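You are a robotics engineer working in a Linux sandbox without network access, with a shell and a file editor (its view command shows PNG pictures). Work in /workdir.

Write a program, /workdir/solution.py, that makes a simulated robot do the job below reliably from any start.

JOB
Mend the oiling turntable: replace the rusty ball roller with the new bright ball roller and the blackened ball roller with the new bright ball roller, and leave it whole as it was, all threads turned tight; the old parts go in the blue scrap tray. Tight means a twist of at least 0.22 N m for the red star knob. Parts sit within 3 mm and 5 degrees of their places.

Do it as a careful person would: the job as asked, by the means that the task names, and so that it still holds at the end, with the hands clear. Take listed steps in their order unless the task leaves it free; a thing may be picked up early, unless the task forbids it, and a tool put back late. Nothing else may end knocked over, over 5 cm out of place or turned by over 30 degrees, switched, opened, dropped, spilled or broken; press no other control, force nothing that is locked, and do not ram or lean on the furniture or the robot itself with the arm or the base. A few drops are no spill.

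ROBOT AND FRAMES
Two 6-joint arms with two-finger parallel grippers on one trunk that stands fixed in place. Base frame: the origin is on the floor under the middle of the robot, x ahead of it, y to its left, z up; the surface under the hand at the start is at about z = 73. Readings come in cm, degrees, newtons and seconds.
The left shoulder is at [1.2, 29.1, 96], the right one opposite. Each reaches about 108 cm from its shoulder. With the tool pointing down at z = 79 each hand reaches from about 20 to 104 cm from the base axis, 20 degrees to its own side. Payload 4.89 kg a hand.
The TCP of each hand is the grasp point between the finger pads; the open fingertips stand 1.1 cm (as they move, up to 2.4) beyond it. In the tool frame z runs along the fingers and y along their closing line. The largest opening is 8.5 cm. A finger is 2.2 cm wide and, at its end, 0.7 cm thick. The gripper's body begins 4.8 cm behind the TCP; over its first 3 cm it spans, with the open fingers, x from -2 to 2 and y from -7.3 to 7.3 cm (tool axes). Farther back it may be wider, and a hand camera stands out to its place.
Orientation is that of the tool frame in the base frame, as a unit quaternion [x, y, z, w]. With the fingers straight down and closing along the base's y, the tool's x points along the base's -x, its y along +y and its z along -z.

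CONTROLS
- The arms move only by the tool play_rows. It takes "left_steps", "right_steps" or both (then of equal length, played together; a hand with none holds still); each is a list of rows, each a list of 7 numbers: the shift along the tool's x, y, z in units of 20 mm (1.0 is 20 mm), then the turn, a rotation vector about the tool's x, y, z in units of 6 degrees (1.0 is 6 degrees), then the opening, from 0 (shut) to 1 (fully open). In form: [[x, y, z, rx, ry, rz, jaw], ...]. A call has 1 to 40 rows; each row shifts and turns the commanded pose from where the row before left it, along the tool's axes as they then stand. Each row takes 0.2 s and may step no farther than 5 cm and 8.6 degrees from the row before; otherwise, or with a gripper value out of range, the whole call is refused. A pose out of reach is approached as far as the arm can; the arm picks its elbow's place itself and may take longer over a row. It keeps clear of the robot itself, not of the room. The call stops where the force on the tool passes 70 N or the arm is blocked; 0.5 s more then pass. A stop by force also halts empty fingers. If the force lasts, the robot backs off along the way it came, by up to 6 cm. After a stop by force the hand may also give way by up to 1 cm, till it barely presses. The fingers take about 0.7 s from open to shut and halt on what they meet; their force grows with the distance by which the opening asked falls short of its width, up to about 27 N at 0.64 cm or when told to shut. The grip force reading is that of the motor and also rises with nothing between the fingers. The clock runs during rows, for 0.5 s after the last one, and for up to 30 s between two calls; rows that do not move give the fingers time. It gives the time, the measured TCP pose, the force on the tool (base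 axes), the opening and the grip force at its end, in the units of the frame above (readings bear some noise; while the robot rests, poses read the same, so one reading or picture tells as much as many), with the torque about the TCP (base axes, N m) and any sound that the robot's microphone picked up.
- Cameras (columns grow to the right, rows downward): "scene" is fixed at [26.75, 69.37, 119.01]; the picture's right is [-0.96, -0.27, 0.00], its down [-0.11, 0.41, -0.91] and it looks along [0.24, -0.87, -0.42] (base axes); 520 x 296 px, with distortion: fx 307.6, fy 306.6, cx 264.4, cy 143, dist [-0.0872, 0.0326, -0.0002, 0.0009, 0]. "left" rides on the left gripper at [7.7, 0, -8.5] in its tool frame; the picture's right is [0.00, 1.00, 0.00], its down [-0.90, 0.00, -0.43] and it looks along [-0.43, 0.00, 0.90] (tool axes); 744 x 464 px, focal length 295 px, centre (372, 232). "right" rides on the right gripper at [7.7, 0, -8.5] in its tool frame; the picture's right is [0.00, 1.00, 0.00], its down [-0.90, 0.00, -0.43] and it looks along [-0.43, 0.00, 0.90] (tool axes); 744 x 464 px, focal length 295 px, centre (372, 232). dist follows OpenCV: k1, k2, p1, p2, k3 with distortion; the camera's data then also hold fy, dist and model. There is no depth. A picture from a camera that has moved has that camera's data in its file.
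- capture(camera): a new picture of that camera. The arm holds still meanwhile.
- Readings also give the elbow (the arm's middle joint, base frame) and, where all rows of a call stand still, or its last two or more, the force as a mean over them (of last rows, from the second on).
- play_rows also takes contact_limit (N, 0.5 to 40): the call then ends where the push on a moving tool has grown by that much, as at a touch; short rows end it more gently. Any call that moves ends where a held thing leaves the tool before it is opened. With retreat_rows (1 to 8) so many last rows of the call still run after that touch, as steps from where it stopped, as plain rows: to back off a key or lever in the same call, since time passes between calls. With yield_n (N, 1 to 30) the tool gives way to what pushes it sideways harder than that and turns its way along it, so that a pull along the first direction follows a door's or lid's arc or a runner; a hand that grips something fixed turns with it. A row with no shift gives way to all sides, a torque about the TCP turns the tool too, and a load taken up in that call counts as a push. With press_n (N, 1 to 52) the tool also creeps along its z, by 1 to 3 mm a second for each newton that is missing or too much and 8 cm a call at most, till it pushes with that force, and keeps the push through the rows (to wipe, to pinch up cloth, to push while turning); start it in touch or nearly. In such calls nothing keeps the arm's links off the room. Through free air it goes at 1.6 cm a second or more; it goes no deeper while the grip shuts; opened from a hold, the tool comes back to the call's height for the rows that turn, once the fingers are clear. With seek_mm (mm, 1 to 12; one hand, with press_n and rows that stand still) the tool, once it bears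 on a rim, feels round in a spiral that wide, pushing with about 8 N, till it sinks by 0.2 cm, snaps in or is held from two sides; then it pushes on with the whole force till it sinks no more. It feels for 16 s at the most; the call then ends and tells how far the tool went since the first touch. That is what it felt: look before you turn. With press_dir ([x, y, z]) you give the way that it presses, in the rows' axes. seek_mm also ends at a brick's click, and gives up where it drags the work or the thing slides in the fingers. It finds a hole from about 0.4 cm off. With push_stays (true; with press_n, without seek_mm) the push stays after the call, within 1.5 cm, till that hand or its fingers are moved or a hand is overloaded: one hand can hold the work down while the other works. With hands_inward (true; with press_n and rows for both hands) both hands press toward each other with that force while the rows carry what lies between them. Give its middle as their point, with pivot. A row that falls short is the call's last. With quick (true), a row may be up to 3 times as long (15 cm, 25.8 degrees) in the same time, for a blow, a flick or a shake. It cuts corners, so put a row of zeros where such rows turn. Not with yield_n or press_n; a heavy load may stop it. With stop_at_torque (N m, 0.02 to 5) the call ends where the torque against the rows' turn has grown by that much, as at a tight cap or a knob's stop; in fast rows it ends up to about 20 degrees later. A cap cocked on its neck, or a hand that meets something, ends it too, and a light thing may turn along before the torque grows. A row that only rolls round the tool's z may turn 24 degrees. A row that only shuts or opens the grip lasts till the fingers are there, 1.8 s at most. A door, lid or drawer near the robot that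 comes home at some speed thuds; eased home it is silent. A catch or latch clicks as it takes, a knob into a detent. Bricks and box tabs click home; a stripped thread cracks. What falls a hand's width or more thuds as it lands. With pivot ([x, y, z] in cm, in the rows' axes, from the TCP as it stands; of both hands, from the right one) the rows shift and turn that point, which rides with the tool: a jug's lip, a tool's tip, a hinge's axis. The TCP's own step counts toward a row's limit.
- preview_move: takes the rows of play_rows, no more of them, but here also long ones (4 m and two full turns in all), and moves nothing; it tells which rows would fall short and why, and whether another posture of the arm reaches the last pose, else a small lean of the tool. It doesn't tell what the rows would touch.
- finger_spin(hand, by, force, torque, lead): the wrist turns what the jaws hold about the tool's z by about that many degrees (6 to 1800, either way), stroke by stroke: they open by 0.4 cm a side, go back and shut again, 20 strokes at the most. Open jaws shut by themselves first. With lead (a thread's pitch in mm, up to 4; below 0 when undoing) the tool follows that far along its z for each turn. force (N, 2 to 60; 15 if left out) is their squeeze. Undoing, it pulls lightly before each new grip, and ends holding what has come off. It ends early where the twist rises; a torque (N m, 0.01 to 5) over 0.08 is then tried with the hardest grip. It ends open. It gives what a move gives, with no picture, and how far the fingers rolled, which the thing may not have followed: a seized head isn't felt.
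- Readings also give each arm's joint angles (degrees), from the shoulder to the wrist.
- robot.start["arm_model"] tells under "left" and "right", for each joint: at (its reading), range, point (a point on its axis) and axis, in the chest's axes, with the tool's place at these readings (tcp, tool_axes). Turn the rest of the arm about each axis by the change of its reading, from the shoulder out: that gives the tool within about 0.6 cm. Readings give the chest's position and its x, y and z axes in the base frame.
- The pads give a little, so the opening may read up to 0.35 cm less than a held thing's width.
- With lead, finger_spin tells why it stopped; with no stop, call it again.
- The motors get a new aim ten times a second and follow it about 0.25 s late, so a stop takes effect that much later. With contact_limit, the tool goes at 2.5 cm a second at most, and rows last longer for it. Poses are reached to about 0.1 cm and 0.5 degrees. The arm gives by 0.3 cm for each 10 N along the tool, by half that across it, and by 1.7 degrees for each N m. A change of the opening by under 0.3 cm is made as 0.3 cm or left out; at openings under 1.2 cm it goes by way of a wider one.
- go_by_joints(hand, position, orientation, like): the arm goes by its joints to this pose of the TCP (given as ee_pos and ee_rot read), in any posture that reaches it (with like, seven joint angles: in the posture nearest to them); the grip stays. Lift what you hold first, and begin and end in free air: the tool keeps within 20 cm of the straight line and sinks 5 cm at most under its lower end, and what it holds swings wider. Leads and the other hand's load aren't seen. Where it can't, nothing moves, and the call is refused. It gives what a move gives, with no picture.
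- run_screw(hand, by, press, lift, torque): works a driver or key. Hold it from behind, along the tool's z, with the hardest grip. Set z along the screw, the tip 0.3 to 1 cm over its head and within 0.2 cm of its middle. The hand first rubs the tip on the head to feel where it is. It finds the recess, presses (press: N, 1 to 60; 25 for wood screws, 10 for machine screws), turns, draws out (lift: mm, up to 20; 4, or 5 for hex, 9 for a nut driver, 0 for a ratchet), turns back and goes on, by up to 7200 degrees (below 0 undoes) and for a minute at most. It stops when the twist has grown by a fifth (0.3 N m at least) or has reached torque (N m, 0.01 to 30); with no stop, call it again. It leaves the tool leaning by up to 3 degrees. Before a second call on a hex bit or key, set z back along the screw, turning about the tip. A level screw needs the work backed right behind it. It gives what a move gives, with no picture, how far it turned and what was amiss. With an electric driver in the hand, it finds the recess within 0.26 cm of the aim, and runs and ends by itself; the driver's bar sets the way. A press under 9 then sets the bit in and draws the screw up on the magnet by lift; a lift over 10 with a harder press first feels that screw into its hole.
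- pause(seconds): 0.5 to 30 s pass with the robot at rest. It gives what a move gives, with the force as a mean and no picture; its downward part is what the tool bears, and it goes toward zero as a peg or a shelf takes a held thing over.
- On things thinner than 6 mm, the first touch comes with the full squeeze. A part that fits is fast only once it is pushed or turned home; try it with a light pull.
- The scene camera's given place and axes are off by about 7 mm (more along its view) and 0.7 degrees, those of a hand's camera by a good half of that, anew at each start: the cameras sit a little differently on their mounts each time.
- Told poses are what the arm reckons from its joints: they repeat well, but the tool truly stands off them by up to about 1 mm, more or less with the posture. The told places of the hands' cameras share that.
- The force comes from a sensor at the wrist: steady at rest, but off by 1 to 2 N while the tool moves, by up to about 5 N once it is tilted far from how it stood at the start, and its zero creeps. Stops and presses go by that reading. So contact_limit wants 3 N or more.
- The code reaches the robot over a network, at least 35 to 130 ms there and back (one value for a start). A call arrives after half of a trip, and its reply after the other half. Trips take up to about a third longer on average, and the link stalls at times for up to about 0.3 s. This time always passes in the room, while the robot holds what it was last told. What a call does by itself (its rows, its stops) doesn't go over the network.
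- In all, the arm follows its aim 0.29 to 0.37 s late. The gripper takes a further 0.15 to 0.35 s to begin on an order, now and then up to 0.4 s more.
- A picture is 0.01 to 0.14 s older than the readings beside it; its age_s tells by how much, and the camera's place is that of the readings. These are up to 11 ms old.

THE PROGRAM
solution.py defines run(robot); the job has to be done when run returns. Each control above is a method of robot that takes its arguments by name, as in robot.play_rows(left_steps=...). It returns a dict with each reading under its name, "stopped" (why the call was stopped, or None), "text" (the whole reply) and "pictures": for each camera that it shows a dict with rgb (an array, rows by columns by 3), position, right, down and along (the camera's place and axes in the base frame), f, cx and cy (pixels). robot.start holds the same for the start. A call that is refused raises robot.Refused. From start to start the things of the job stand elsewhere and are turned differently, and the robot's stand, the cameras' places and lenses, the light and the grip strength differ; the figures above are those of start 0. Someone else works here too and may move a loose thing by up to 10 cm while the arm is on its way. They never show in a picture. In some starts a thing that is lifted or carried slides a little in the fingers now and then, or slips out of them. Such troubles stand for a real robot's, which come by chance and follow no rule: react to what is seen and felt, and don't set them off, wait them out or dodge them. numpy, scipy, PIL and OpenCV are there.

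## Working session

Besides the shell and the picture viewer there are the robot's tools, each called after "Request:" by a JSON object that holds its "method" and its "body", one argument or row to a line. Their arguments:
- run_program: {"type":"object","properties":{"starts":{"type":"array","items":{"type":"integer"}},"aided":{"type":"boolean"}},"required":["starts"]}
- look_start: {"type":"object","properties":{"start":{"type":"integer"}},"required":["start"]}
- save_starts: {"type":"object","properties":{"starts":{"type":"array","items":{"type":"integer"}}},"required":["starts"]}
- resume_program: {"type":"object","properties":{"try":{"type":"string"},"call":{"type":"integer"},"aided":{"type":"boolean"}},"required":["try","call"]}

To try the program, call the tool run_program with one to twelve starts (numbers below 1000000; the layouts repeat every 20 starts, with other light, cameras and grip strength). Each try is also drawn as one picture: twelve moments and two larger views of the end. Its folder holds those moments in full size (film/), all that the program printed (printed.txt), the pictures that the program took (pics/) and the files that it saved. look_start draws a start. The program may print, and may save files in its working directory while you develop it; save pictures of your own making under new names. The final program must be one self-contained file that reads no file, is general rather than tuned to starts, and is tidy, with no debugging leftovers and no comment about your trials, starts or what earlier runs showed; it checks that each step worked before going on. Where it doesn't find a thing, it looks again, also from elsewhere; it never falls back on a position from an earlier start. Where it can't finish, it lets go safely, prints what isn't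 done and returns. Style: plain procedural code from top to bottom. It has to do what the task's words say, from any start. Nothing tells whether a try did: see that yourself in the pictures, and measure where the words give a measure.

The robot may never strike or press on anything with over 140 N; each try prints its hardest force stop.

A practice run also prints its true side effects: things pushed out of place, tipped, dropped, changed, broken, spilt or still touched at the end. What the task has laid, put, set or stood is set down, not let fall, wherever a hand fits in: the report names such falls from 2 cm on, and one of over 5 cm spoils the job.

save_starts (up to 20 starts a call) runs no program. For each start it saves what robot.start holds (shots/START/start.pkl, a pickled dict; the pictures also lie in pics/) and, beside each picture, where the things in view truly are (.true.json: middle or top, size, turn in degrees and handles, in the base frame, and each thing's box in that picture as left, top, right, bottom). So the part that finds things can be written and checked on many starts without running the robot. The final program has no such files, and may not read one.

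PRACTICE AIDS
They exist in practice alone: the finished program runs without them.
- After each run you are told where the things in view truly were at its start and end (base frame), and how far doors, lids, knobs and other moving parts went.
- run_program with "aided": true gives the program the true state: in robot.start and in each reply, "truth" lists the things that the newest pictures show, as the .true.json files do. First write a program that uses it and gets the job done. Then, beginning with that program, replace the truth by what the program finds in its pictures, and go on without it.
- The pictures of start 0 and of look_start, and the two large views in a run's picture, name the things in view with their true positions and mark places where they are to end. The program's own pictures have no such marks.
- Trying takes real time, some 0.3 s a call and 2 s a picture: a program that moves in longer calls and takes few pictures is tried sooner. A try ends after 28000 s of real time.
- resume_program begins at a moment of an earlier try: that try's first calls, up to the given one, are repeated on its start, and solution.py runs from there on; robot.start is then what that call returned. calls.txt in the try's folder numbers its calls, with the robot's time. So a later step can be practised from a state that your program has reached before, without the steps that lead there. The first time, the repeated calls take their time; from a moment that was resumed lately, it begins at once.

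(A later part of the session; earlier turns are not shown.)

```bash
cd /workdir && cat src/e_find.py src/e_roller.py
```

```text
# ---------------------------------------------------------------- finding things

def survey(job, shift=0.0):
    """Pictures of the whole bench."""
    rise(job, 26)
    set_opening(job, FULL_GAP)
    views = []
    for x, y, z, yaw, pitch in ((40, 16, 38, 0, 5), (44, 30, 38, 0, -15), (30, 17, 35, 0, -15), (44, 0, 38, 0, -15),
                                (38, -27, 36, 0, -10), (28, -18, 35, 0, 5), (33, -14, 32, -90, 0), (33, -42, 32, 90, 0)):
        turn_to(job, yaw, pitch)
        move(job, np.array([x + shift, y + 2 * shift, z]) - hand_axes(yaw, pitch) @ CAMERA)
        views.append(look(job))
    return views


def views_of(job, place, height=16.0, yaw=0.0):
    """Two pictures of a place from above, a hand's width apart."""
    rise(job)
    turn_to(job, yaw)
    job.opening = FULL_GAP
    ahead, left = hand_axes(yaw)[:2, :2].T * [[-1], [1]]
    spots = [place[:2] + 2.5 * ahead + aside * left for aside in (6, -3)]
    views = []
    for spot in sorted(spots, key=lambda spot: np.linalg.norm(spot - tcp(job)[:2])):
        move(job, np.r_[spot, height])
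        views.append(look(job))
    return views


def pockets(job):
    return circle(np.radians(job.pocket_angle + 72 * np.arange(5)), np.r_[job.stud[:2], SEAT['roller']], POCKET_CIRCLE)


def spot_part(job, views, name, xs, ys, feet, enough=0.3):
    """The place in an area that shows an upright part's rings and colour best, if any does so well enough."""
    part, cell = PARTS[name], xs[1] - xs[0]
    inner, outer, face_height = part.face
    pad = int(outer / cell)
    radii = np.hypot(*np.mgrid[-pad:pad + 1, -pad:pad + 1]) * cell
    band = ((radii > inner) & (radii < outer)).astype(np.float32)
    allowed = np.ones((len(xs), len(ys)), bool)
    for place in others(job, name):
        allowed &= np.linalg.norm(plane(xs, ys, 0)[..., :2] - place[:2], axis=2) > 2.0
    best, best_score = None, 0.0
    for foot in feet:
        face = plane(xs, ys, foot + face_height)
        total = count = 0
        for view in views:
            seen = in_sight(job, view, face)
            coloured = cv2.filter2D(np.float32(shows(job, view, face, part.colour)), -1, band / band.sum())
            total = total + seen * np.minimum(coloured / 0.6, 1) ** 2 * rings_map(job, view, xs, ys, part.rings, foot)
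            count = count + seen
        score = allowed * total / np.maximum(count, min(2, len(views)))
        i, j = np.unravel_index(score.argmax(), score.shape)
        if score[i, j] > best_score:
            best, best_score = np.array([xs[i], ys[j], foot]), score[i, j]
    log(job, '   spot', name, best, 'score', float(best_score))  # dev
    return best if best_score > enough else None


def others(job, name):
    """The places of everything that could be taken for this part."""
    if name in ('knob', 'disc'):
        return []
    taken = [foot for other, foot in job.places.items() if other != name and (other == 'washer' or 'roller' in other)]
    return taken + list(pockets(job)[job.sound]) + job.empty_spots


def spot_anywhere(job, views, name):
    cell = 0.3 if name == 'disc' else 0.15
    return spot_part(job, views, name, np.arange(16, 70, cell), np.arange(-52, 42, cell), (0, 0.6))


def look_closely(job, name, near, yaw):
    """A part's exact place, if it is within 2 cm of a point. Notes the axis of a roller that has fallen over."""
    part, is_roller = PARTS[name], 'roller' in name
    views = views_of(job, near, 20 if name == 'disc' else 16, yaw)
    xs, ys = (v + np.arange(-2, 2, 0.2 if name == 'disc' else 0.08) for v in near[:2])
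    feet = max(near[2], 0) + np.array([-0.6, -0.3, 0, 0.3, 0.6])
    foot = spot_part(job, views, name, xs, ys, feet[feet > -0.2], 0.66 if is_roller else 0.3)
    job.poles.pop(name, None)
    if foot is None and is_roller:
        middle = spot_roller(job, views, name, near, 0, 0.1)
        if middle is None:
            return None
        views += views_of(job, middle, 16, yaw - 90 if yaw > -45 else yaw + 90)
        for span in (1.4, 0.6):
            score, middle, pole = roller_pose(job, views, name, middle, span, span, directions(1000))
        log(job, '   pose', float(score), middle, pole)  # dev
        if score < 0.19:
            return None
        foot = middle - FLANGE * UP
        if pole[2] < np.cos(np.radians(12)):
            job.poles[name] = pole
            return foot
    if foot is not None and name == 'disc':
        job.cone_angle = cone_angle(job, views, foot)
    return None if foot is None else fit_rings(job, views, part.rings, foot, 1.0)[0]


def guesses(job, name):
    """Where a part may be, and from which side to look: where it was last, round about, anywhere on the bench."""
    last = job.places[name]
    yield last, 0
    for yaw in (0, 80, -90):
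        views = views_of(job, last, 26 if name == 'disc' else 22, yaw)
        xs, ys = (v + np.arange(-14, 14, 0.2 if name == 'disc' else 0.12) for v in last[:2])
        yield spot_part(job, views, name, xs, ys, np.arange(0, 9.1, 0.5)), yaw
        if 'roller' in name:
            yield spot_roller(job, views, name, last, 14, 0.13), yaw
    for shift in (0, 4):
        views = survey(job, shift)
        yield spot_anywhere(job, views, name), 0
        if 'roller' in name:
            yield spot_roller(job, views, name, np.array([45, -5]), 40, 0.08), 0


def follow_turntable(job, name, foot):
    """A part that is found as high as its seat, but elsewhere, shows that the whole turntable has been moved."""
    shift = (foot - job.stud) * [1, 1, 0]
    if name in SEAT and abs(foot[2] - SEAT[name]) < 0.3 and np.linalg.norm(shift) > 0.6:
        job.places.update({other: place + shift for other, place in job.places.items()
                           if other in SEAT and other != name and place[2] > SEAT['bush']})
        job.stud = job.stud + shift


def find(job, name):
    job.ground = ground(job, name)
    for near, yaw in guesses(job, name):
        foot = None if near is None else look_closely(job, name, near, yaw)
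        if foot is not None:
            job.places[name] = foot
            follow_turntable(job, name, foot)
            log(job, 'FOUND', name, foot, job.poles.get(name, ''), true(job, name))  # dev
            return foot
    raise Unfinished(f'the {name} is nowhere to be seen')


def cone_angle(job, views, foot):
    """The direction of one of the disc's three cones."""
    angles = np.radians(np.arange(360))
    points = circle(angles, foot + 2 * UP, 7.5)[None]
    yellow = sum(shows(job, view, points, 'yellow')[0] for view in views)
    return np.degrees(np.angle(np.sum(yellow * np.exp(3j * angles)))) / 3


def spot_tray(job, views):
    """Of the patches that all pictures see blue at the height of the tray's rim, the one most like the tray."""
    xs, ys = np.arange(14, 72, 0.2), np.arange(-50, 50, 0.2)
    rim = plane(xs, ys, 3.0)
    seen = [in_sight(job, view, rim) for view in views]
    blue = sum(shows(job, view, rim, 'blue') & sight for view, sight in zip(views, seen))
    labels, _ = ndimage.label(ndimage.binary_fill_holes((blue > 0) & (blue > 0.75 * sum(seen))))
    patches = []
    for label in 1 + np.flatnonzero(np.bincount(labels.ravel())[1:] > 600):
        middle, sides, angle = cv2.minAreaRect(rim[labels == label][:, :2].astype(np.float32))
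        log(job, 'tray', np.array(middle), np.array(sides), float(angle), true(job, 'blue scrap'))  # dev
        turn = Rotation.from_euler('z', angle + 90 * (sides[1] > sides[0]), degrees=True).as_matrix()
        patches.append(SimpleNamespace(middle=np.array(middle), axes=turn[:2, :2], misfit=abs(np.sort(sides) - [10, 13]).max()))
    return min(patches, key=lambda patch: patch.misfit, default=None)


def find_tray(job):
    """Look at the tray from above until it is seen whole."""
    for height, yaw in ((22, 0), (22, 0), (28, -90), (28, 80), (28, 0)):
        tray = spot_tray(job, views_of(job, job.tray.middle, height, yaw))
        job.tray = tray or spot_tray(job, survey(job)) or job.tray
        if tray and tray.misfit < 1.4:
            return
    raise Unfinished('the blue tray is nowhere to be seen')


def read_base(job):
    """Measure the bare base, and tell the colour of the roller in each pocket (None if there is none)."""
    views = views_of(job, job.stud, 19)
    try:
        job.stud = measure(job, views, BASE_RINGS, job.stud, 2)
    except Mishap:
        job.stud = best_rings(job, views_of(job, job.stud, 28), BASE_RINGS[:1], job.stud, 12, 0.25)[0]
        views = views_of(job, job.stud, 19)
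        job.stud = measure(job, views, BASE_RINGS, job.stud, 2)
    xs, ys = (v + np.arange(-7.5, 7.5, 0.1) for v in job.stud[:2])
    filled, empty = (np.mean([rings_map(job, view, xs, ys, rings, SEAT['roller']) for view in views], 0)
                     for rings in (ROLLER['rings'], POCKET_RINGS))
    turns = job.pocket_angle + np.arange(-36, 36, 0.25)
    spots = (circle(np.radians(turns[:, None] + 72 * np.arange(5)), 7.5, POCKET_CIRCLE)[..., :2] / 0.1).transpose(2, 0, 1)
    filled, empty = (ndimage.map_coordinates(score, spots, order=1) for score in (filled, empty))
    best = (np.maximum(filled, 0.8 * empty)).sum(1).argmax()
    job.pocket_angle = turns[best]
    colours = []
    for pocket, score in zip(pockets(job), filled[best]):
        face = np.stack([circle(np.linspace(0, 6.2, 30), pocket + [0, 0, 2.35], radius) for radius in (0.9, 1.05, 1.2)])
        votes = {colour: sum(shows(job, view, face, colour).sum() for view in views) for colour in ('steel', 'rust', 'soot')}
        colours.append(max(votes, key=votes.get) if score > 0.4 else None)
        log(job, '   pocket', pocket, 'score', float(score), {k: int(v) for k, v in votes.items()}, np.median(tints(sample(views[0].image, project(job, views[0], face))).reshape(-1, 3), 0) - job.grey)  # dev
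    log(job, 'BASE', job.stud, float(job.pocket_angle), colours, true(job, 'base'))  # dev
    return colours


# ---------------------------------------------------------------- getting to know the scene

def fit_mount(job, views):
    """Solve for the camera's mount and the stud's place from the knob's hole and the disc's rim."""
    marks = [(radius, SEAT[name] + height) for name in ('knob', 'disc') for radius, height in PARTS[name].rings[:1]]
    spreads = np.r_[0.4, 0.4, 0.4, 0.007, 0.007, 0.007, 1, 1, 0.02, 0.02]
    guess = np.r_[np.zeros(6), job.stud[:2], 0, 0]

    def model(numbers):
        camera = SimpleNamespace(mount=numbers[:6], bench=job.bench)
        middles = numbers[6:8], numbers[6:8] + numbers[8:]
        return camera, [(np.r_[middle, height], radius) for middle, (radius, height) in zip(middles, marks)]

    def middles_seen(numbers):
        camera, rings = model(numbers)
        return np.ravel([[project(camera, view, middle) for middle, _ in rings] for view in views])

    found = np.ravel([[project(job, view, best_rings(job, [view], [mark], job.stud, 2.2, cell)[0] + [0, 0, mark[1]])
                       for mark, cell in zip(marks, (0.05, 0.15))] for view in views])
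    rough = least_squares(lambda trial: np.r_[4 * soften(middles_seen(trial) - found, 4), (trial - guess) / spreads], guess).x
    numbers, share = fit_edges(views, model, rough, spreads, (6, 3, 1.5))
    job.mount, job.stud = numbers[:6], np.r_[numbers[6:8], 0]
    log(job, 'mount', numbers[:3], numbers[3:6] * 100, 'stud', job.stud, 'disc', numbers[8:], 'bench', float(job.bench), 'share', float(share), 'told', views[-1].on_hand, true(job, 'base'))  # dev
    return share > 0.55


def calibrate(job):
    """Find the camera's true place by looking at the turntable from all sides, and the bench's height by touch."""
    move(job, job.stud + [0, 0, 24])
    views = []
    for yaw, aside in ((90, 5), (0, -5), (-90, 5), (-170, -5)):
        turn_to(job, yaw)
        for place in sorted([job.stud + [0, 0, 15], job.stud + [-1, 0, 22] + aside * hand_axes(yaw)[:, 1]],
                            key=lambda place: np.linalg.norm(place - tcp(job))):
            go(job, place)
            views.append(look(job))
    if not fit_mount(job, views):
        return False
    go(job, job.stud + [0, 0, CLEAR])
    turn_to(job, 0)
    set_opening(job, 0)
    on_knob = job.stud + [0, 0, SEAT['knob'] + PARTS['knob'].top + fingertip(0) - 0.03]
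    go(job, on_knob + [0, 0, 1.5])
    higher = lower(job, on_knob - [0, 0, 1.5], 3, 0.1) - 1.5
    if not job.last['stopped']:
        return False
    job.bench += higher
    rise(job)
    if not fit_mount(job, views):
        return False
    job.places.update({name: job.stud + [0, 0, SEAT[name]] for name in ('knob', 'washer', 'disc')})
    job.cone_angle = job.first_cone_angle = cone_angle(job, views, job.places['disc'])
    return True


def get_bearings(job):
    park_right_hand(job)
    for shift in (0, 4, -4):
        views = survey(job, shift)
        job.grey = np.nanmedian([bare_bench(job, view)[1] for view in views], 0)
        job.stud, score = best_rings(job, views[:6], [(9.5, SEAT['disc'] + 1.14)], np.array([48, -5, 0]), 35, 0.4)
        log(job, 'turntable', job.stud, float(score), 'grey', job.grey)  # dev
        if score < 0.15 or not calibrate(job):
            continue
        job.tray = spot_tray(job, views)
        for name in ('first new roller', 'second new roller'):
            job.places.pop(name, None)
            foot = spot_anywhere(job, views, name)
            if foot is not None:
                job.places[name] = foot
        if job.tray and len(job.places) == 5:
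            find_tray(job)
            map_bench(job, views)
            return
    raise Unfinished('the turntable, the tray and both new rollers were not all found')



# ---------------------------------------------------------------- a roller in any attitude

def directions(count):
    """Unit vectors spread evenly over the sphere."""
    up, around = np.linspace(-1, 1, count), 2.39996 * np.arange(count)
    return np.c_[np.sqrt(1 - up ** 2) * np.cos(around), np.sqrt(1 - up ** 2) * np.sin(around), up]


def roller_outlines(poles, eye, has_ball):
    """For each direction of a roller's axis, the short strokes that outline it for an eye in this direction.

    Returns their middles, counted from the middle of the flange, and their extents (zero where hidden).
    """
    pole = poles[:, None]
    side = np.cross(pole, eye) + 1e-9
    lean, facing = np.linalg.norm(side, axis=2, keepdims=True), pole @ eye[:, None]
    side, front = side / lean, np.cross(side / lean, pole)
    angles = np.linspace(0, 2 * np.pi, 40, endpoint=False)[:, None]
    cos, sin = np.cos(angles), np.sin(angles)
    cap = facing + 0.33 * lean * sin
    points, strokes = [], []
    for radius, height, seen in ((0.71, 2.45, cap > 0.15), (1.4, 2.22, (sin > 0) | (cap > 0)),
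                                 (1.4, 1.2, (sin > 0) | (facing < 0) & ((abs(cos) > 0.79) | (lean < 0.25))),
                                 (1.1, 0.0, (facing < 0) | (lean * sin > 0.25 * facing))):
        points.append(height * pole + radius * (cos * side + sin * front))
        strokes.append(seen * radius * angles[1] * (cos * front - sin * side))
    heights = np.arange(0.1, 2.2, 0.2)[:, None]
    for sign in (-1, 1):
        points.append(heights * pole + sign * np.where(heights > 1.2, 1.4, 1.1) * side)
        strokes.append(((heights > 1.2) | ((1.2 - heights) * lean > 0.87 * facing)) * 0.3 * pole)
    arc, crown = np.linspace(-0.9, 0.9, 9)[:, None], np.cross(eye, side)
    points.append(1.95 * pole + 0.85 * (np.cos(arc) * crown + np.sin(arc) * side))
    seen = has_ball & (lean * np.cos(arc) > 0.59) & (facing > -0.3)
    strokes.append(seen * 0.38 * (np.cos(arc) * side - np.sin(arc) * crown))
    return np.concatenate(points, 1) - FLANGE * pole, np.concatenate(strokes, 1)


def sharp_edges(job, view, xs, ys, height):
    """For each of twelve directions, how much a sharp edge running that way stands out at each place on a level."""
    cell = xs[1] - xs[0]
    level = np.log(np.maximum(sample(view.image, project(job, view, plane(xs, ys, height))), 0) + 20)
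    level -= cv2.GaussianBlur(level, (0, 0), 0.15 / cell)
    gx, gy = cv2.Sobel(level, -1, 0, 1), cv2.Sobel(level, -1, 1, 0)
    across = np.dstack([((gy * np.cos(way) - gx * np.sin(way)) ** 2).sum(2) for way in np.arange(12) * np.pi / 12])
    strength = np.float32(across / (across + (4.8 * cell) ** 2))
    return cv2.GaussianBlur(strength, (0, 0), 0.04 / cell) - cv2.GaussianBlur(strength, (0, 0), 0.5 / cell)


def outline_scores(job, view, name, poles, middles, cell):
    """How well the picture's edges follow a roller's outline, for each axis and each of some close-lying middles."""
    centre, camera = middles.mean(0), view.position - [0, 0, job.bench]
    eye = (camera - centre) / np.linalg.norm(camera - centre)
    points, strokes = (v[..., :2] - v[..., 2:] * eye[:2] / eye[2] for v in roller_outlines(poles, eye, 'new' in name))
    lengths = np.linalg.norm(strokes, axis=2)
    weights = np.float32(lengths / np.sqrt(18 * lengths.sum(1, keepdims=True)))
    ways = np.rint(np.arctan2(strokes[..., 1], strokes[..., 0]) * 12 / np.pi).astype(int) % 12
    spots = (camera + (middles - camera) * (centre[2] - camera[2]) / (middles[:, 2:] - camera[2]))[:, :2]
    spot_cells = np.rint((spots - spots.min(0)) / cell).astype(int)
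    pad = int(abs(points).max() / cell) + 4
    xs, ys = (low + cell * np.arange(-pad, count + pad + 1) for low, count in zip(spots.min(0), spot_cells.max(0)))
    edges = np.moveaxis(sharp_edges(job, view, xs, ys, centre[2]), 2, 0).copy()
    shifted = np.lib.stride_tricks.sliding_window_view(edges, spot_cells.max(0) + 1, (1, 2))
    return np.array([np.tensordot(weight[weight > 0], shifted[way, i, j][weight > 0], 1)[tuple(spot_cells.T)]
                     for weight, way, (i, j) in zip(weights, ways, np.rint(points / cell + pad).astype(int).swapaxes(1, 2))])


def roller_pose(job, views, name, near, span, depth, poles):
    """The best score, flange middle and axis for a roller within span of a point and depth of its height."""
    cell = 0.07 if span < 1 else 0.12
    steps = np.arange(-span, span, cell)
    middles = np.concatenate([plane(near[0] + steps, near[1] + steps, height)
                              for height in np.arange(max(near[2] - depth, 0.8), near[2] + depth, 2.5 * cell)])
    views = [view for view in views if in_sight(job, view, near[None, None]).all()]
    if len(views) < 2:
        return 0.0, near, UP
    around = circle(np.arange(8) * np.pi / 4, 0, 0.8)
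    colours = ('steel', 'soot') if 'new' in name else (PARTS[name].colour,)
    coloured = np.mean([sum(shows(job, view, middles + shift, colour) for colour in colours)
                        for view in views for shift in around], 0).ravel()
    trust, middles = np.clip(4 * coloured - 1, 0, 1), middles.reshape(-1, 3)
    floor = map_value(job.ground, middles)
    over = middles[:, 2] - floor
    trust *= over > 0.35
    for place in others(job, name):
        trust *= np.linalg.norm(middles[:, :2] - place[:2], axis=1) > 2.0
    if trust.max() < 0.5:
        return 0.0, near, UP
    profile = np.array([(1.1, 0), (1.4, 1.2), (1.4, 2.22), (0.4, 2.7) if 'new' in name else (0.71, 2.45)]) - [0, FLANGE]
    resting = (np.c_[np.sqrt(1 - poles[:, 2] ** 2), -poles[:, 2]] @ profile.T).max(1, keepdims=True)
    leaning = np.where((floor > 1) & (poles[:, 2:] > 0.3), 0.95, 0.75)  # its foot may have caught in a hole
    trust = trust * np.where(abs(over - resting) < 0.22, 1.0, leaning)
    score = trust * np.mean([outline_scores(job, view, name, poles, middles, cell) for view in views], 0)
    i, j = np.unravel_index(score.argmax(), score.shape)
    return score[i, j], middles[j], poles[i]


def spot_roller(job, views, name, near, span, enough):
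    """Search an area for a roller that may lie any way. Returns the middle of its flange, or None."""
    shifts = 5.0 * np.arange(-(span // 5), span // 5 + 1)
    rough = [roller_pose(job, views, name, tile, 2.6, 2.1, directions(250))
             for tile in plane(near[0] + shifts, near[1] + shifts, 2.9).reshape(-1, 3)]
    fine = [roller_pose(job, views, name, middle, 0.7, 0.7, directions(1000))
            for _, middle, _ in sorted(rough, key=lambda found: -found[0])[:4]]
    log(job, '   rough', [(round(float(a), 2), b.round(1).tolist()) for a, b, c in fine])  # dev
    score, middle, _ = max(fine, key=lambda found: found[0])
    return middle if score > enough else None
```

```bash
cd /workdir && cat src/f_handle.py
```

```text
# ---------------------------------------------------------------- taking and placing parts

def hold(job, name, foot):
    """Note how a part that stands upright at this place lies in the hand."""
    job.held = SimpleNamespace(name=name, offset=axes(job).T @ (foot - tcp(job)), pitch=job.pitch, upright=True)
    check_hold(job, just_gripped=True)


def close_on(job, name):
    set_opening(job, 0)
    log(job, 'closed', name, feel(job))  # dev
    if gap(job) < 1:
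        job.empty_spots.append(tcp(job))
    if abs(gap(job) - PARTS[name].width) > 0.45:
        raise Mishap(f'the fingers did not close on the {name}')
    job.empty_spots, job.fallen = [], None


def hand_for(job, foot):
    """Where the TCP has to be for the held part to stand at this place."""
    return foot - hand_axes(job.yaw, job.pitch) @ job.held.offset


def take(job, name):
    """Grip a part that has just been found, with a last look from right above it."""
    part, foot = PARTS[name], job.places[name]
    turn_to(job, *choose_attitude(job, name, foot + part.grip * UP, np.zeros(3), all_round((0, 12, -12)))[1:])
    job.opening = part.width + 1.6
    go(job, np.r_[foot[:2], CLEAR])
    job.blocked_yaws.append(job.yaw)
    if lower(job, foot + (part.grip + (5.5 if name == 'disc' else 3.5)) * UP, 4, 0.5) > 0.5:
        raise Mishap(f'the hand met something above the {name}')
    foot = job.places[name] = measure(job, [look(job)], part.rings, foot)
    settle(job, foot + (part.grip + 1.6) * UP, 0.09)
    if name == 'washer' and foot[2] < SEAT['washer'] - 0.5:
        touching = foot + fingertip(job.opening) * UP
        if lower(job, touching - 0.5 * UP, 3, 0.15) > 0.75:
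            raise Mishap('a finger came down on the washer')
        foot[2] = tcp(job)[2] - fingertip(gap(job))
        go(job, foot + (fingertip(part.width) + 0.05) * UP)
    elif lower(job, foot + part.grip * UP, 5) > 0.4:
        raise Mishap(f'a finger met something beside the {name}')
    close_on(job, name)
    job.blocked_yaws.pop()
    hold(job, name, foot)


def check_hold(job, just_gripped=False):
    """See how the part lies in the fingers. One that seems to have moved toward the camera's side has slid down."""
    name, part = job.held.name, PARTS[job.held.name]
    view = look(job)
    if not job.held.upright:
        return view
    expected = in_hand(job, view, job.held.offset)
    foot, score = best_rings(job, [view], part.rings, expected, 1.2, 0.12 if name == 'disc' else 0.06)
    foot, _, share = fit_rings(job, [view], part.rings, foot)
    fixed = foot  # dev
    aside = (foot - expected) @ view.axes[:, 0]
    if aside > 0.08 and not just_gripped:
        sight = foot + [0, 0, part.rings[-1][1]] - in_hand(job, view, view.on_hand)
        foot = fit_rings(job, [view], part.rings, foot - sight * aside / (sight @ view.axes[:, 0]))[0]
    loose, lean, loose_share = fit_rings(job, [view], part.rings, foot, 1.0, 0.0, 5.0)  # dev
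    job.held.offset = job.held.offset + view.axes.T @ (foot - expected)
    log(job, 'HOLD', name, 'score', float(score), 'fixed', view.axes.T @ (fixed - expected), float(share), 'loose', view.axes.T @ (loose - foot), float(lean), float(loose_share), 'offset', job.held.offset, true_offset(job, view), 'SLID' if aside > 0.08 and not just_gripped else '')  # dev
    return view


def let_go(job):
    name = job.held.name
    job.places[name] = tcp(job) + axes(job) @ job.held.offset
    set_opening(job, PARTS[name].width + 1.4)
    log(job, 'let go', name, job.places[name], feel(job))  # dev


def carry_to(job, foot, liked=None):
    """Carry the held part over a place and turn the hand so that it has room there."""
    carry(job, foot)
    attitudes = all_round([job.held.pitch], job.yaw if liked is None else liked)
    if job.held.name != 'disc':
        turn_to(job, *choose_attitude(job, job.held.name, foot, job.held.offset, attitudes)[1:])
    go(job, np.r_[hand_for(job, foot)[:2], tcp(job)[2]])


def nudges(step):
    """Small shifts to try, nearest first, when a part does not go down."""
    yield np.zeros(3)
    for radius, count in ((step, 6), (2 * step, 10)):
        yield from circle(np.arange(count) * 2 * np.pi * (count // 2 + 1 if count > 6 else 1) / count + np.pi, 0, radius)


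def set_down(job, foot):
    """Lower the held part until it stands, and let go of it. A spot that proves to be taken is marked on the map.

    The disc, whose rim may catch on a neighbour in a tight gap, is first tried a little to each side.
    """
    name = job.held.name
    shifts, slow_below, stands_below = (nudges(0.35), 3.0, 0.9) if name == 'disc' else ([np.zeros(3)], 2.0, 1.5)
    for shift in shifts:
        goal = hand_for(job, foot) + shift
        if shift.any():
            go(job, np.r_[goal[:2], tcp(job)[2]])
        lower(job, goal + slow_below * UP, 5, 0.5)
        high = lower(job, goal - UP, 3, 0.3) - 1
        if high > 0.8:
            high = lower(job, goal - UP, 6, 0.3) - 1
        log(job, 'set down', name, shift, float(high), feel(job))  # dev
        if high < stands_below:
            return let_go(job)
        go(job, tcp(job) + 0.6 * UP)
    job.heights[distances(foot) < 2.5] = np.ceil(high)
    raise Mishap(f'the {name} met something on its way down')


def put_aside(job):
    """Stand what the hand holds on a free spot, and open the hand."""
    if job.held:
        spot = free_spot(job, job.held.name, PARTS[job.held.name].radius + 4)
        carry_to(job, spot)
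        set_down(job, spot)
    elif job.opening == 0:
        set_opening(job, min(gap(job) + 1.5, FULL_GAP))
    rise(job)


def take_fallen(job, name):
    """Grip a roller that lies or leans, across its flange or, where there is no room for that, by its ends.

    Returns the hand's yaw from the roller's axis. A half turn, with the camera over the ball, is the best.
    """
    middle, pole = job.places[name] + FLANGE * UP, job.poles[name]
    toward, depth = np.degrees(np.arctan2(pole[1], pole[0])), fingertip(PARTS[name].width) - 0.6
    dislikes = {180: 0.0, 0: 0.3, 90: 0.55, 270: 0.55} if abs(pole[2]) < 0.37 else {180: 0.0, 0: 0.2}
    attitudes = [((toward + turn + 215) % 360 - 215, 0.0, dislike) for turn, dislike in dislikes.items()]
    on_its_head = pole[2] < -0.97
    _, yaw, _ = choose_attitude(job, name, middle, depth * UP, all_round([0.0]) if on_its_head else attitudes, 0.9)
    turn = 180 if on_its_head else round(yaw - toward) % 360
    goal = middle + depth * UP - 0.3 * pole * (turn % 180 == 90)
    turn_to(job, yaw)
    job.opening = PARTS[name].width + 1.6
    job.blocked_yaws.append(yaw)
    go(job, np.r_[goal[:2], CLEAR])
    if lower(job, goal + 2.5 * UP, 4, 0.5) > 0.4 or lower(job, goal, 3, 0.3) > 0.45:
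        raise Mishap(f'a finger met something beside the {name}')
    close_on(job, name)
    job.blocked_yaws.pop()
    job.held = SimpleNamespace(name=name, offset=axes(job).T @ (job.places[name] - tcp(job)), pitch=0.0, upright=False)
    return turn


def stand_up(job, name):
    """Set a fallen roller on its foot by leaning the hand over, or else lay it so that the next grip can."""
    tilt = np.degrees(np.arccos(job.poles[name][2]))
    turn = take_fallen(job, name)
    upright = {0: tilt, 180: -tilt}.get(turn, 90.0)
    if PITCH_RANGE[0] - 42 < upright < PITCH_RANGE[1] + 25:
        job.held.pitch = np.clip(upright, *PITCH_RANGE)
    elif turn % 180 == 0:
        job.held.pitch = np.clip(upright - 90 * np.sign(upright), *PITCH_RANGE)
    job.held.offset -= FLANGE * (UP + UP @ hand_axes(0, job.held.pitch))
    roomy = bare_round(job, name)[::4, ::4] > 5
    if not roomy.any():
        raise Unfinished(f'there is no room on the bench for the {name}')
    spots = np.pad(CELLS[::4, ::4][roomy], ((0, 0), (0, 1)))
    attitudes = all_round([job.held.pitch], (turn + 10) % 360 - 180)
    spot, yaw, pitch = choose_attitude(job, name, spots, job.held.offset, attitudes, 3.0)
    carry(job, spot)
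    turn_to(job, yaw, pitch)
    go(job, np.r_[hand_for(job, spot)[:2], tcp(job)[2]])
    set_down(job, spot)


def bring(job, name, is_there, put, pick_up=take):
    """Move a part until a look shows that it is where it belongs. One that fell there is set down afresh."""
    job.blocked_yaws = []
    for _ in range(16):
        try:
            put_aside(job)
            if is_there(find(job, name)) and (job.fallen != name or len(job.blocked_yaws) > 1):
                return
            if name in job.poles and 'new' in name:
                stand_up(job, name)
            else:
                pick_up(job, name)
                put()
        except Mishap as mishap:
            print(f'Trying again: {mishap}.')
            log(job, 'MISHAP', mishap, feel(job))  # dev
    raise Unfinished(f'the {name} could not be brought to its place')


def fit_onto(job, seat, rim, step, deep, pushes=()):
    """Lower the held part into its seat. It first has to pass a rim this much higher, and counts as in below deep."""
    for nudge in nudges(step):
        goal = hand_for(job, seat) + nudge
        settle(job, goal + [0, 0, rim + 0.4])
        high = lower(job, goal - [0, 0, 0.3], 3.5, 0.15) - 0.3
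        log(job, 'fit', job.held.name, 'nudge', nudge, 'high', float(high), feel(job))  # dev
        for push in pushes:
            if 0.15 < high < rim + 0.1:
                play(job, [np.zeros(6)] * 5, press_n=push, press_dir=[*map(float, -UP @ axes(job))])
                high = tcp(job)[2] - goal[2]
                log(job, 'pushed', push, 'high', float(high), feel(job))  # dev
        if high < deep:
            return
        go(job, tcp(job) + [0, 0, 0.5])
    raise Mishap(f'the {job.held.name} does not go onto its seat')
```

```bash
cd /workdir && cat src/g_steps.py src/z_run.py
```

```text
# ---------------------------------------------------------------- the knob's thread

def regrip_knob(job, height, wrist_angle):
    """Open, wind the wrist back, and grip the knob again where the camera sees it."""
    part = PARTS['knob']
    set_opening(job, part.width + 1.4)
    roll(job, wrist(job) - wrist_angle)
    job.stud = measure(job, [look(job)], part.rings, job.stud + [0, 0, height]) * [1, 1, 0]
    settle(job, job.stud + [0, 0, height + part.grip], 0.1)
    close_on(job, 'knob')


def knob_is_caught(job):
    """Pull lightly: a knob that is on its thread keeps the hand from rising."""
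    here = tcp(job)
    move(job, here + 1.2 * UP, 0.07, contact_limit=3)
    log(job, 'pull', float(tcp(job)[2] - here[2]), feel(job))  # dev
    return tcp(job)[2] < here[2] + 0.25


def unscrew(job, name):
    """Take the knob, turning it off the stud if it is on it."""
    foot = job.places[name]
    if np.linalg.norm((foot - job.stud)[:2]) > 0.6 or foot[2] < SEAT[name] - 0.5:
        return take(job, name)
    height = foot[2] if foot[2] > SEAT[name] + 0.2 else SEAT[name]
    job.opening = PARTS[name].width + 1.4
    go(job, np.r_[job.stud[:2], CLEAR])
    lower(job, job.stud + [0, 0, height + PARTS[name].grip], 5)
    regrip_knob(job, height, -165)
    if height == SEAT[name]:
        play(job, [[0, 0, 0, 0, 0, -1]] * 8, press_n=8)  # the push keeps the base from turning along
        log(job, 'broke', feel(job))  # dev
    for _ in range(14):
        if not knob_is_caught(job):
            return hold(job, name, job.stud + [0, 0, tcp(job)[2] - PARTS[name].grip])
        if wrist(job) > 0:
            regrip_knob(job, height, -165)
        before = wrist(job)
        roll(job, before - 165, THREAD * (before - 165) / 360, stop_at_torque=0.2)
        log(job, 'undone', feel(job))  # dev
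        height = min(height + THREAD * (wrist(job) - before) / 360, STUD_TOP)
    raise Unfinished('the knob does not come off')


def start_thread(job):
    """Set the held knob on the stud and turn it under a light push until it has caught."""
    for nudge in nudges(0.1):
        rise(job, STUD_TOP + 1.2 + PARTS['knob'].grip)
        turn_to(job, heading(job) + 160 - wrist(job), job.held.pitch)
        go(job, tcp(job))
        check_hold(job)
        goal = hand_for(job, job.stud + [0, 0, STUD_TOP]) + nudge
        settle(job, goal + [0, 0, 0.4])
        high = lower(job, goal - [0, 0, 0.6], 3, 0.1) - 0.6
        log(job, 'knob on', float(high), feel(job))  # dev
        roll(job, 320, press_n=4, pivot=[*map(float, job.held.offset)])
        log(job, 'knob turned', feel(job))  # dev
        height = tcp(job)[2] - job.held.offset[2]
        if knob_is_caught(job):
            job.held = None
            return height
    raise Mishap('the knob does not catch its thread')


def wind(job, rows, step, twist):
    """Turn the knob clockwise, pushing down so that the base stays put. Returns whether it came to bear this twist."""
    play(job, [[0, 0, 0, 0, 0, step / 6]] * rows, press_n=8, stop_at_torque=twist)
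    log(job, 'wind', twist, feel(job))  # dev
    return 'torque' in (job.last['stopped'] or '')


def run_down(job, height):
    """Turn the knob down, stroke by stroke, until it meets the washer."""
    for _ in range(14):
        regrip_knob(job, height, 160)
        if wind(job, 40, 8, 0.11) and height < SEAT['knob'] + 0.35:
            return
        height = max(height - THREAD * (160 - wrist(job)) / 360, SEAT['knob'])
    raise Unfinished('the knob does not run down its thread')


def tighten(job):
    """Twist the seated knob slowly, until a fresh grip meets the full twist almost at once."""
    twist, met = 1.35 * TIGHT, False
    for attempt in range(10):
        regrip_knob(job, SEAT['knob'], 60 + 25 * (attempt % 3))
        play(job, [np.zeros(6)] * 4, press_n=8, push_stays=True)
        before, met_before = wrist(job), met
        met = wind(job, 20, 1.5, twist)
        if met and met_before and before - wrist(job) < 12:
            job.twist = twist
            break
        if not met and attempt > 1:
            twist = max(twist - 0.02, 1.1 * TIGHT)
    set_opening(job, PARTS['knob'].width + 1.4)
    if job.twist < TIGHT:
        raise Unfinished('the knob does not come tight')


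# ---------------------------------------------------------------- the steps of the job

def on_stud(job, foot, name, slack=0.25):
    return np.linalg.norm((foot - job.stud)[:2]) < 0.3 and abs(foot[2] - SEAT[name]) < slack


def park(job, name, pick_up=take):
    """Stand a part of the turntable on the bench, keeping the best spot free for the disc."""
    def is_there(foot):
        clear = name == 'disc' or np.linalg.norm((foot - disc_spot)[:2]) > 13
        return clear and foot[2] < 0.3 and np.linalg.norm((foot - job.stud)[:2]) > 10 + PARTS[name].radius - 1

    def put():
        spot = free_spot(job, name, 12) if name == 'disc' else free_spot(job, name, 7.5, disc_spot)
        if name != 'disc':
            carry(job, tcp(job))
            turn_to(job, 0, job.held.pitch)
        carry_to(job, spot)
        check_hold(job)
        set_down(job, spot)

    disc_spot = free_spot(job, 'disc', 12)
    bring(job, name, is_there, put, pick_up)


def identify_rollers(job):
    for _ in range(3):
        colours = read_base(job)
        if colours.count('rust') == 1 and colours.count('soot') == 1:
            job.sound = [k for k, colour in enumerate(colours) if colour not in ('rust', 'soot')]
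            job.worn = {'rusty roller': colours.index('rust'), 'blackened roller': colours.index('soot')}
            job.places.update({name: pockets(job)[k] for name, k in job.worn.items()})
            return
        job.stud = job.stud + [0.5, 0.5, 0]
    raise Unfinished('the worn rollers could not be told from the sound ones')


def scrap(job, name):
    """Stand a worn roller in the tray."""
    def is_there(foot):
        return foot[2] < 1.0 and (tray_offsets(job, foot) < [6, 4.5]).all()

    def pick_up(job, name):
        find_tray(job)
        if name in job.poles:
            take_fallen(job, name)
        else:
            take(job, name)

    def put():
        spots = [np.r_[job.tray.middle + side * job.tray.axes[:, 0], 0.4] for side in (2.2, -2.2, 3.9, -3.9)]
        inside = [foot for other, foot in job.places.items() if other != name and is_there(foot)]
        spot = max(spots, key=lambda spot: min([4.0] + [np.linalg.norm((spot - foot)[:2]) for foot in inside]))
        carry_to(job, spot)
        view = check_hold(job)
        floor = np.stack([circle(np.linspace(0, 6.2, 30), spot, radius) for radius in (0.7, 1.6, 2.4)])
        seen = in_sight(job, view, floor)
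        blue = shows(job, view, floor, 'blue')[seen]
        log(job, 'tray floor', int(seen.sum()), float(blue.mean()))  # dev
        if blue.mean() < 0.6:
            raise Mishap('the tray is not where it was')
        set_down(job, spot)

    bring(job, name, is_there, put, pick_up)


def fit_roller(job, name, number):
    """Stand a new roller in the pocket with this number."""
    def is_there(foot):
        off = foot - pockets(job)[number]
        return name not in job.poles and np.linalg.norm(off[:2]) < 0.35 and abs(off[2]) < 0.3

    def put():
        carry_to(job, pockets(job)[number])
        go(job, hand_for(job, pockets(job)[number] + [0, 0, 6]))
        seat = measure(job, [check_hold(job)], POCKET_RINGS, pockets(job)[number])
        fit_onto(job, seat, 1.2, 0.15, 0.6, (8, 14))
        let_go(job)

    read_base(job)
    bring(job, name, is_there, put)


def replace_roller(job, worn, new):
    scrap(job, worn)
    fit_roller(job, new, job.worn[worn])


def bush_in_disc(job, view):
    """The place of the bush's foot in the held disc, and how far it has been pushed up."""
    hanging = in_hand(job, view, job.held.offset) - [0, 0, 1.65]
    foot, score = best_rings(job, [view], BUSH_RINGS, hanging, 0.2, 0.04, hanging[2] + np.arange(-0.2, 2.2, 0.1))
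    log(job, 'bush', foot - hanging, float(score), true(job, 'bush'))  # dev
    if score < 0.2:
        raise Unfinished('the bush is not in the disc')
    if foot[2] - hanging[2] > 0.25:
        return foot, foot[2] - hanging[2]
    return measure(job, [view], BUSH_RINGS, hanging, 0.4), 0.0


def thread_disc(job):
    """Lower the disc until its bush has taken the stud, feeling round if the bush rides up on it."""
    view = check_hold(job)
    goal = in_hand(job, view, np.zeros(3)) + job.stud + [0, 0, STUD_TOP] - bush_in_disc(job, view)[0]
    settle(job, goal + [0, 0, 0.4], 0.05)
    lower(job, goal - [0, 0, 0.7], 4, 0.15)
    for radius in (0, 0.1, 0.2, 0.3):
        if radius:
            path = goal - [0, 0, 0.7] + circle(np.linspace(0, 4 * np.pi, 30), 0, np.linspace(radius - 0.1, radius, 30)[:, None])
            path = np.vstack([tcp(job), path, goal - [0, 0, 0.7]])
            play(job, [np.r_[axes(job).T @ shift / 2, 0, 0, 0] for shift in np.diff(path, axis=0)], contact_limit=3)
        if bush_in_disc(job, look(job))[1] == 0:
            return
    raise Mishap('the bush does not take the stud')


def slide_disc_down(job):
    """Lower the threaded disc onto the rollers. Where the bush binds on the stud, set it straight and go on."""
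    height = hand_for(job, job.stud + [0, 0, SEAT['disc']])[2]
    for force in (4, 6, 8, 10):
        high = lower(job, np.r_[tcp(job)[:2], height - 0.4], force, 0.3) - 0.4
        log(job, 'disc down', float(high), feel(job))  # dev
        if high < 0.8:
            return
        go(job, tcp(job) + 0.2 * UP)
        settle(job, tcp(job) + (job.stud - bush_in_disc(job, look(job))[0]) * [1, 1, 0])
    raise Mishap('the disc sticks above the rollers')


def fit_disc(job):
    def pick_up(job, name):
        if job.places[name][2] < 1:
            read_base(job)
        take(job, name)

    def put():
        carry(job, job.stud)
        turn_to(job, job.yaw + (job.first_cone_angle - job.cone_angle + 60) % 120 - 60, job.held.pitch)
        go(job, tcp(job))
        thread_disc(job)
        slide_disc_down(job)
        let_go(job)

    if not any(read_base(job) == ['steel'] * 5 for _ in range(2)):
        raise Unfinished('the base does not hold five bright rollers')
    bring(job, 'disc', lambda foot: on_stud(job, foot, 'disc'), put, pick_up)


def fit_washer(job):
    def put():
        carry_to(job, job.stud + [0, 0, SEAT['washer']], 0)
        go(job, hand_for(job, job.stud + [0, 0, STUD_TOP + 4.5]))
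        job.stud = measure(job, [check_hold(job)], BUSH_RINGS, job.stud + [0, 0, SEAT['bush']]) * [1, 1, 0]
        fit_onto(job, job.stud + [0, 0, SEAT['washer']], STUD_TOP - SEAT['washer'], 0.12, 0.8)
        let_go(job)

    bring(job, 'washer', lambda foot: on_stud(job, foot, 'washer'), put)


def fit_knob(job):
    def put():
        carry_to(job, job.stud + [0, 0, STUD_TOP], 0)
        go(job, hand_for(job, job.stud + [0, 0, STUD_TOP + 4.5]))
        washer = measure(job, [check_hold(job)], PARTS['washer'].rings, job.stud + [0, 0, SEAT['washer']])
        job.stud = washer * [1, 1, 0]
        run_down(job, start_thread(job))
        job.places['knob'] = job.stud + [0, 0, SEAT['knob']]
        tighten(job)

    bring(job, 'knob', lambda foot: job.twist >= TIGHT and on_stud(job, foot, 'knob'), put, unscrew)


def clear_hand(job):
    """Leave the hand empty and well above the bench. What finds no free spot is lowered until it rests."""
    try:
        put_aside(job)
    except (Mishap, Unfinished):
        if job.held:
            lower(job, np.r_[tcp(job)[:2], 1.0], 3, 0.3)
            let_go(job)
    move(job, np.r_[tcp(job)[:2], max(tcp(job)[2], 24)])

def run(robot):
    job = SimpleNamespace(robot=robot, last=robot.start, opening=FULL_GAP, yaw=0.0, pitch=0.0, held=None, fallen=None,
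                          bench=73.0, mount=np.zeros(6), places={}, poles={}, blocked_yaws=[], empty_spots=[],
                          camera_places=[], pocket_angle=0.0, sound=[], twist=0.0)
    job.calls = 0  # dev
    steps = [('find the things of the job', get_bearings),
             ('take off the knob', park, 'knob', unscrew),
             ('take off the washer', park, 'washer'),
             ('take off the disc', park, 'disc'),
             ('find the worn rollers', identify_rollers),
             ('replace the rusty roller', replace_roller, 'rusty roller', 'first new roller'),
             ('replace the blackened roller', replace_roller, 'blackened roller', 'second new roller'),
             ('put back the disc', fit_disc),
             ('put back the washer', fit_washer),
             ('screw the knob tight', fit_knob)]
    try:
        while steps:
            log(job, '=====', steps[0][0], 'real %.0f' % (time.time() - T0))  # dev
            steps[0][1](job, *steps[0][2:])
            steps.pop(0)
        print(f'The turntable is mended; the knob took a twist of at least {job.twist:.2f} N m.')
    except (Mishap, Unfinished, robot.Refused) as reason:
        print(f'Stopped because {reason}. Not done: ' + '; '.join(step[0] for step in steps) + '.')
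        log(job, 'GAVE UP', reason)  # dev
    try:
        clear_hand(job)
    except (Mishap, robot.Refused) as reason:
        print(f'The hand could not be cleared because {reason}.')
    log(job, 'END real %.0f' % (time.time() - T0))  # dev
```

```bash
cd /workdir && cp -r src src_v4 && cat dev/edit.py && grep -v '# dev$' src/*.py | sed 's/^src\/[a-z_]*.py://' | awk 'length>120 {print length": "$0}'; grep -n "fit_rings\|lean" src/*.py | cut -c1-170
```

```text
def sub(p,a,b,new):
    p='/workdir/src/'+p; s=open(p).read(); i=s.index(a); j=s.index(b,i+1) if b else len(s); open(p,'w').write(s[:i]+new+s[j:])
def rep(p,a,b):
    p='/workdir/src/'+p; s=open(p).read(); assert s.count(a)==1,(a,s.count(a)); open(p,'w').write(s.replace(a,b))
123:     numbers, share = fit_edges(views, model, np.r_[foot, lean], np.array([1, 1, height_spread, lean_spread]), (3, 2, 1.25))
121:             posts += [(cone, radius, foot[2] + top) for cone in cones(job, foot) for radius, top in ((1.4, 4), (0.8, 7))]
121:                                 (38, -27, 36, 0, -10), (28, -18, 35, 0, 5), (33, -14, 32, -90, 0), (33, -42, 32, 90, 0)):
128:         patches.append(SimpleNamespace(middle=np.array(middle), axes=turn[:2, :2], misfit=abs(np.sort(sides) - [10, 13]).max()))
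122:     spots = (circle(np.radians(turns[:, None] + 72 * np.arange(5)), 7.5, POCKET_CIRCLE)[..., :2] / 0.1).transpose(2, 0, 1)
125:         votes = {colour: sum(shows(job, view, face, colour).sum() for view in views) for colour in ('steel', 'rust', 'soot')}
126:     rough = least_squares(lambda trial: np.r_[4 * soften(middles_seen(trial) - found, 4), (trial - guess) / spreads], guess).x
125:                      for weight, way, (i, j) in zip(weights, ways, np.rint(points / cell + pad).astype(int).swapaxes(1, 2))])
121:         yield from circle(np.arange(count) * 2 * np.pi * (count // 2 + 1 if count > 6 else 1) / count + np.pi, 0, radius)
128:             path = goal - [0, 0, 0.7] + circle(np.linspace(0, 4 * np.pi, 30), 0, np.linspace(radius - 0.1, radius, 30)[:, None])
src/c_vision.py:37:def circle(angles, centre, radius, lean=np.eye(3)):
src/c_vision.py:38:    return centre + radius * np.stack([np.cos(angles), np.sin(angles), 0 * angles], -1) @ lean.T
src/c_vision.py:152:def fit_rings(job, views, rings, foot, height_spread=1e-3, lean=0.0, lean_spread=1e-3):
src/c_vision.py:153:    """Refine a round part's place, and its lean about the hand's closing line."""
src/c_vision.py:158:    numbers, share = fit_edges(views, model, np.r_[foot, lean], np.array([1, 1, height_spread, lean_spread]), (3, 2, 1.25))
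src/c_vision.py:165:    foot, _, share = fit_rings(job, views, rings, foot)
src/e_find.py:99:    return None if foot is None else fit_rings(job, views, part.rings, foot, 1.0)[0]
src/e_roller.py:18:    lean, facing = np.linalg.norm(side, axis=2, keepdims=True), pole @ eye[:, None]
src/e_roller.py:19:    side, front = side / lean, np.cross(side / lean, pole)
src/e_roller.py:22:    cap = facing + 0.33 * lean * sin
src/e_roller.py:25:                                 (1.4, 1.2, (sin > 0) | (facing < 0) & ((abs(cos) > 0.79) | (lean < 0.25))),
src/e_roller.py:26:                                 (1.1, 0.0, (facing < 0) | (lean * sin > 0.25 * facing))):
src/e_roller.py:32:        strokes.append(((heights > 1.2) | ((1.2 - heights) * lean > 0.87 * facing)) * 0.3 * pole)
src/e_roller.py:35:    seen = has_ball & (lean * np.cos(arc) > 0.59) & (facing > -0.3)
src/e_roller.py:92:    leaning = np.where((floor > 1) & (poles[:, 2:] > 0.3), 0.95, 0.75)  # its foot may have caught in a hole
src/e_roller.py:93:    trust = trust * np.where(abs(over - resting) < 0.22, 1.0, leaning)
src/f_handle.py:57:    foot, _, share = fit_rings(job, [view], part.rings, foot)
src/f_handle.py:62:        foot = fit_rings(job, [view], part.rings, foot - sight * aside / (sight @ view.axes[:, 0]))[0]
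src/f_handle.py:63:    loose, lean, loose_share = fit_rings(job, [view], part.rings, foot, 1.0, 0.0, 5.0)  # dev
src/f_handle.py:65:    log(job, 'HOLD', name, 'score', float(score), 'fixed', view.axes.T @ (fixed - expected), float(share), 'loose', view.axes.T @ (loose - foot), float
src/f_handle.py:127:    """Grip a roller that lies or leans, across its flange or, where there is no room for that, by its ends.
src/f_handle.py:152:    """Set a fallen roller on its foot by leaning the hand over, or else lay it so that the next grip can."""
```

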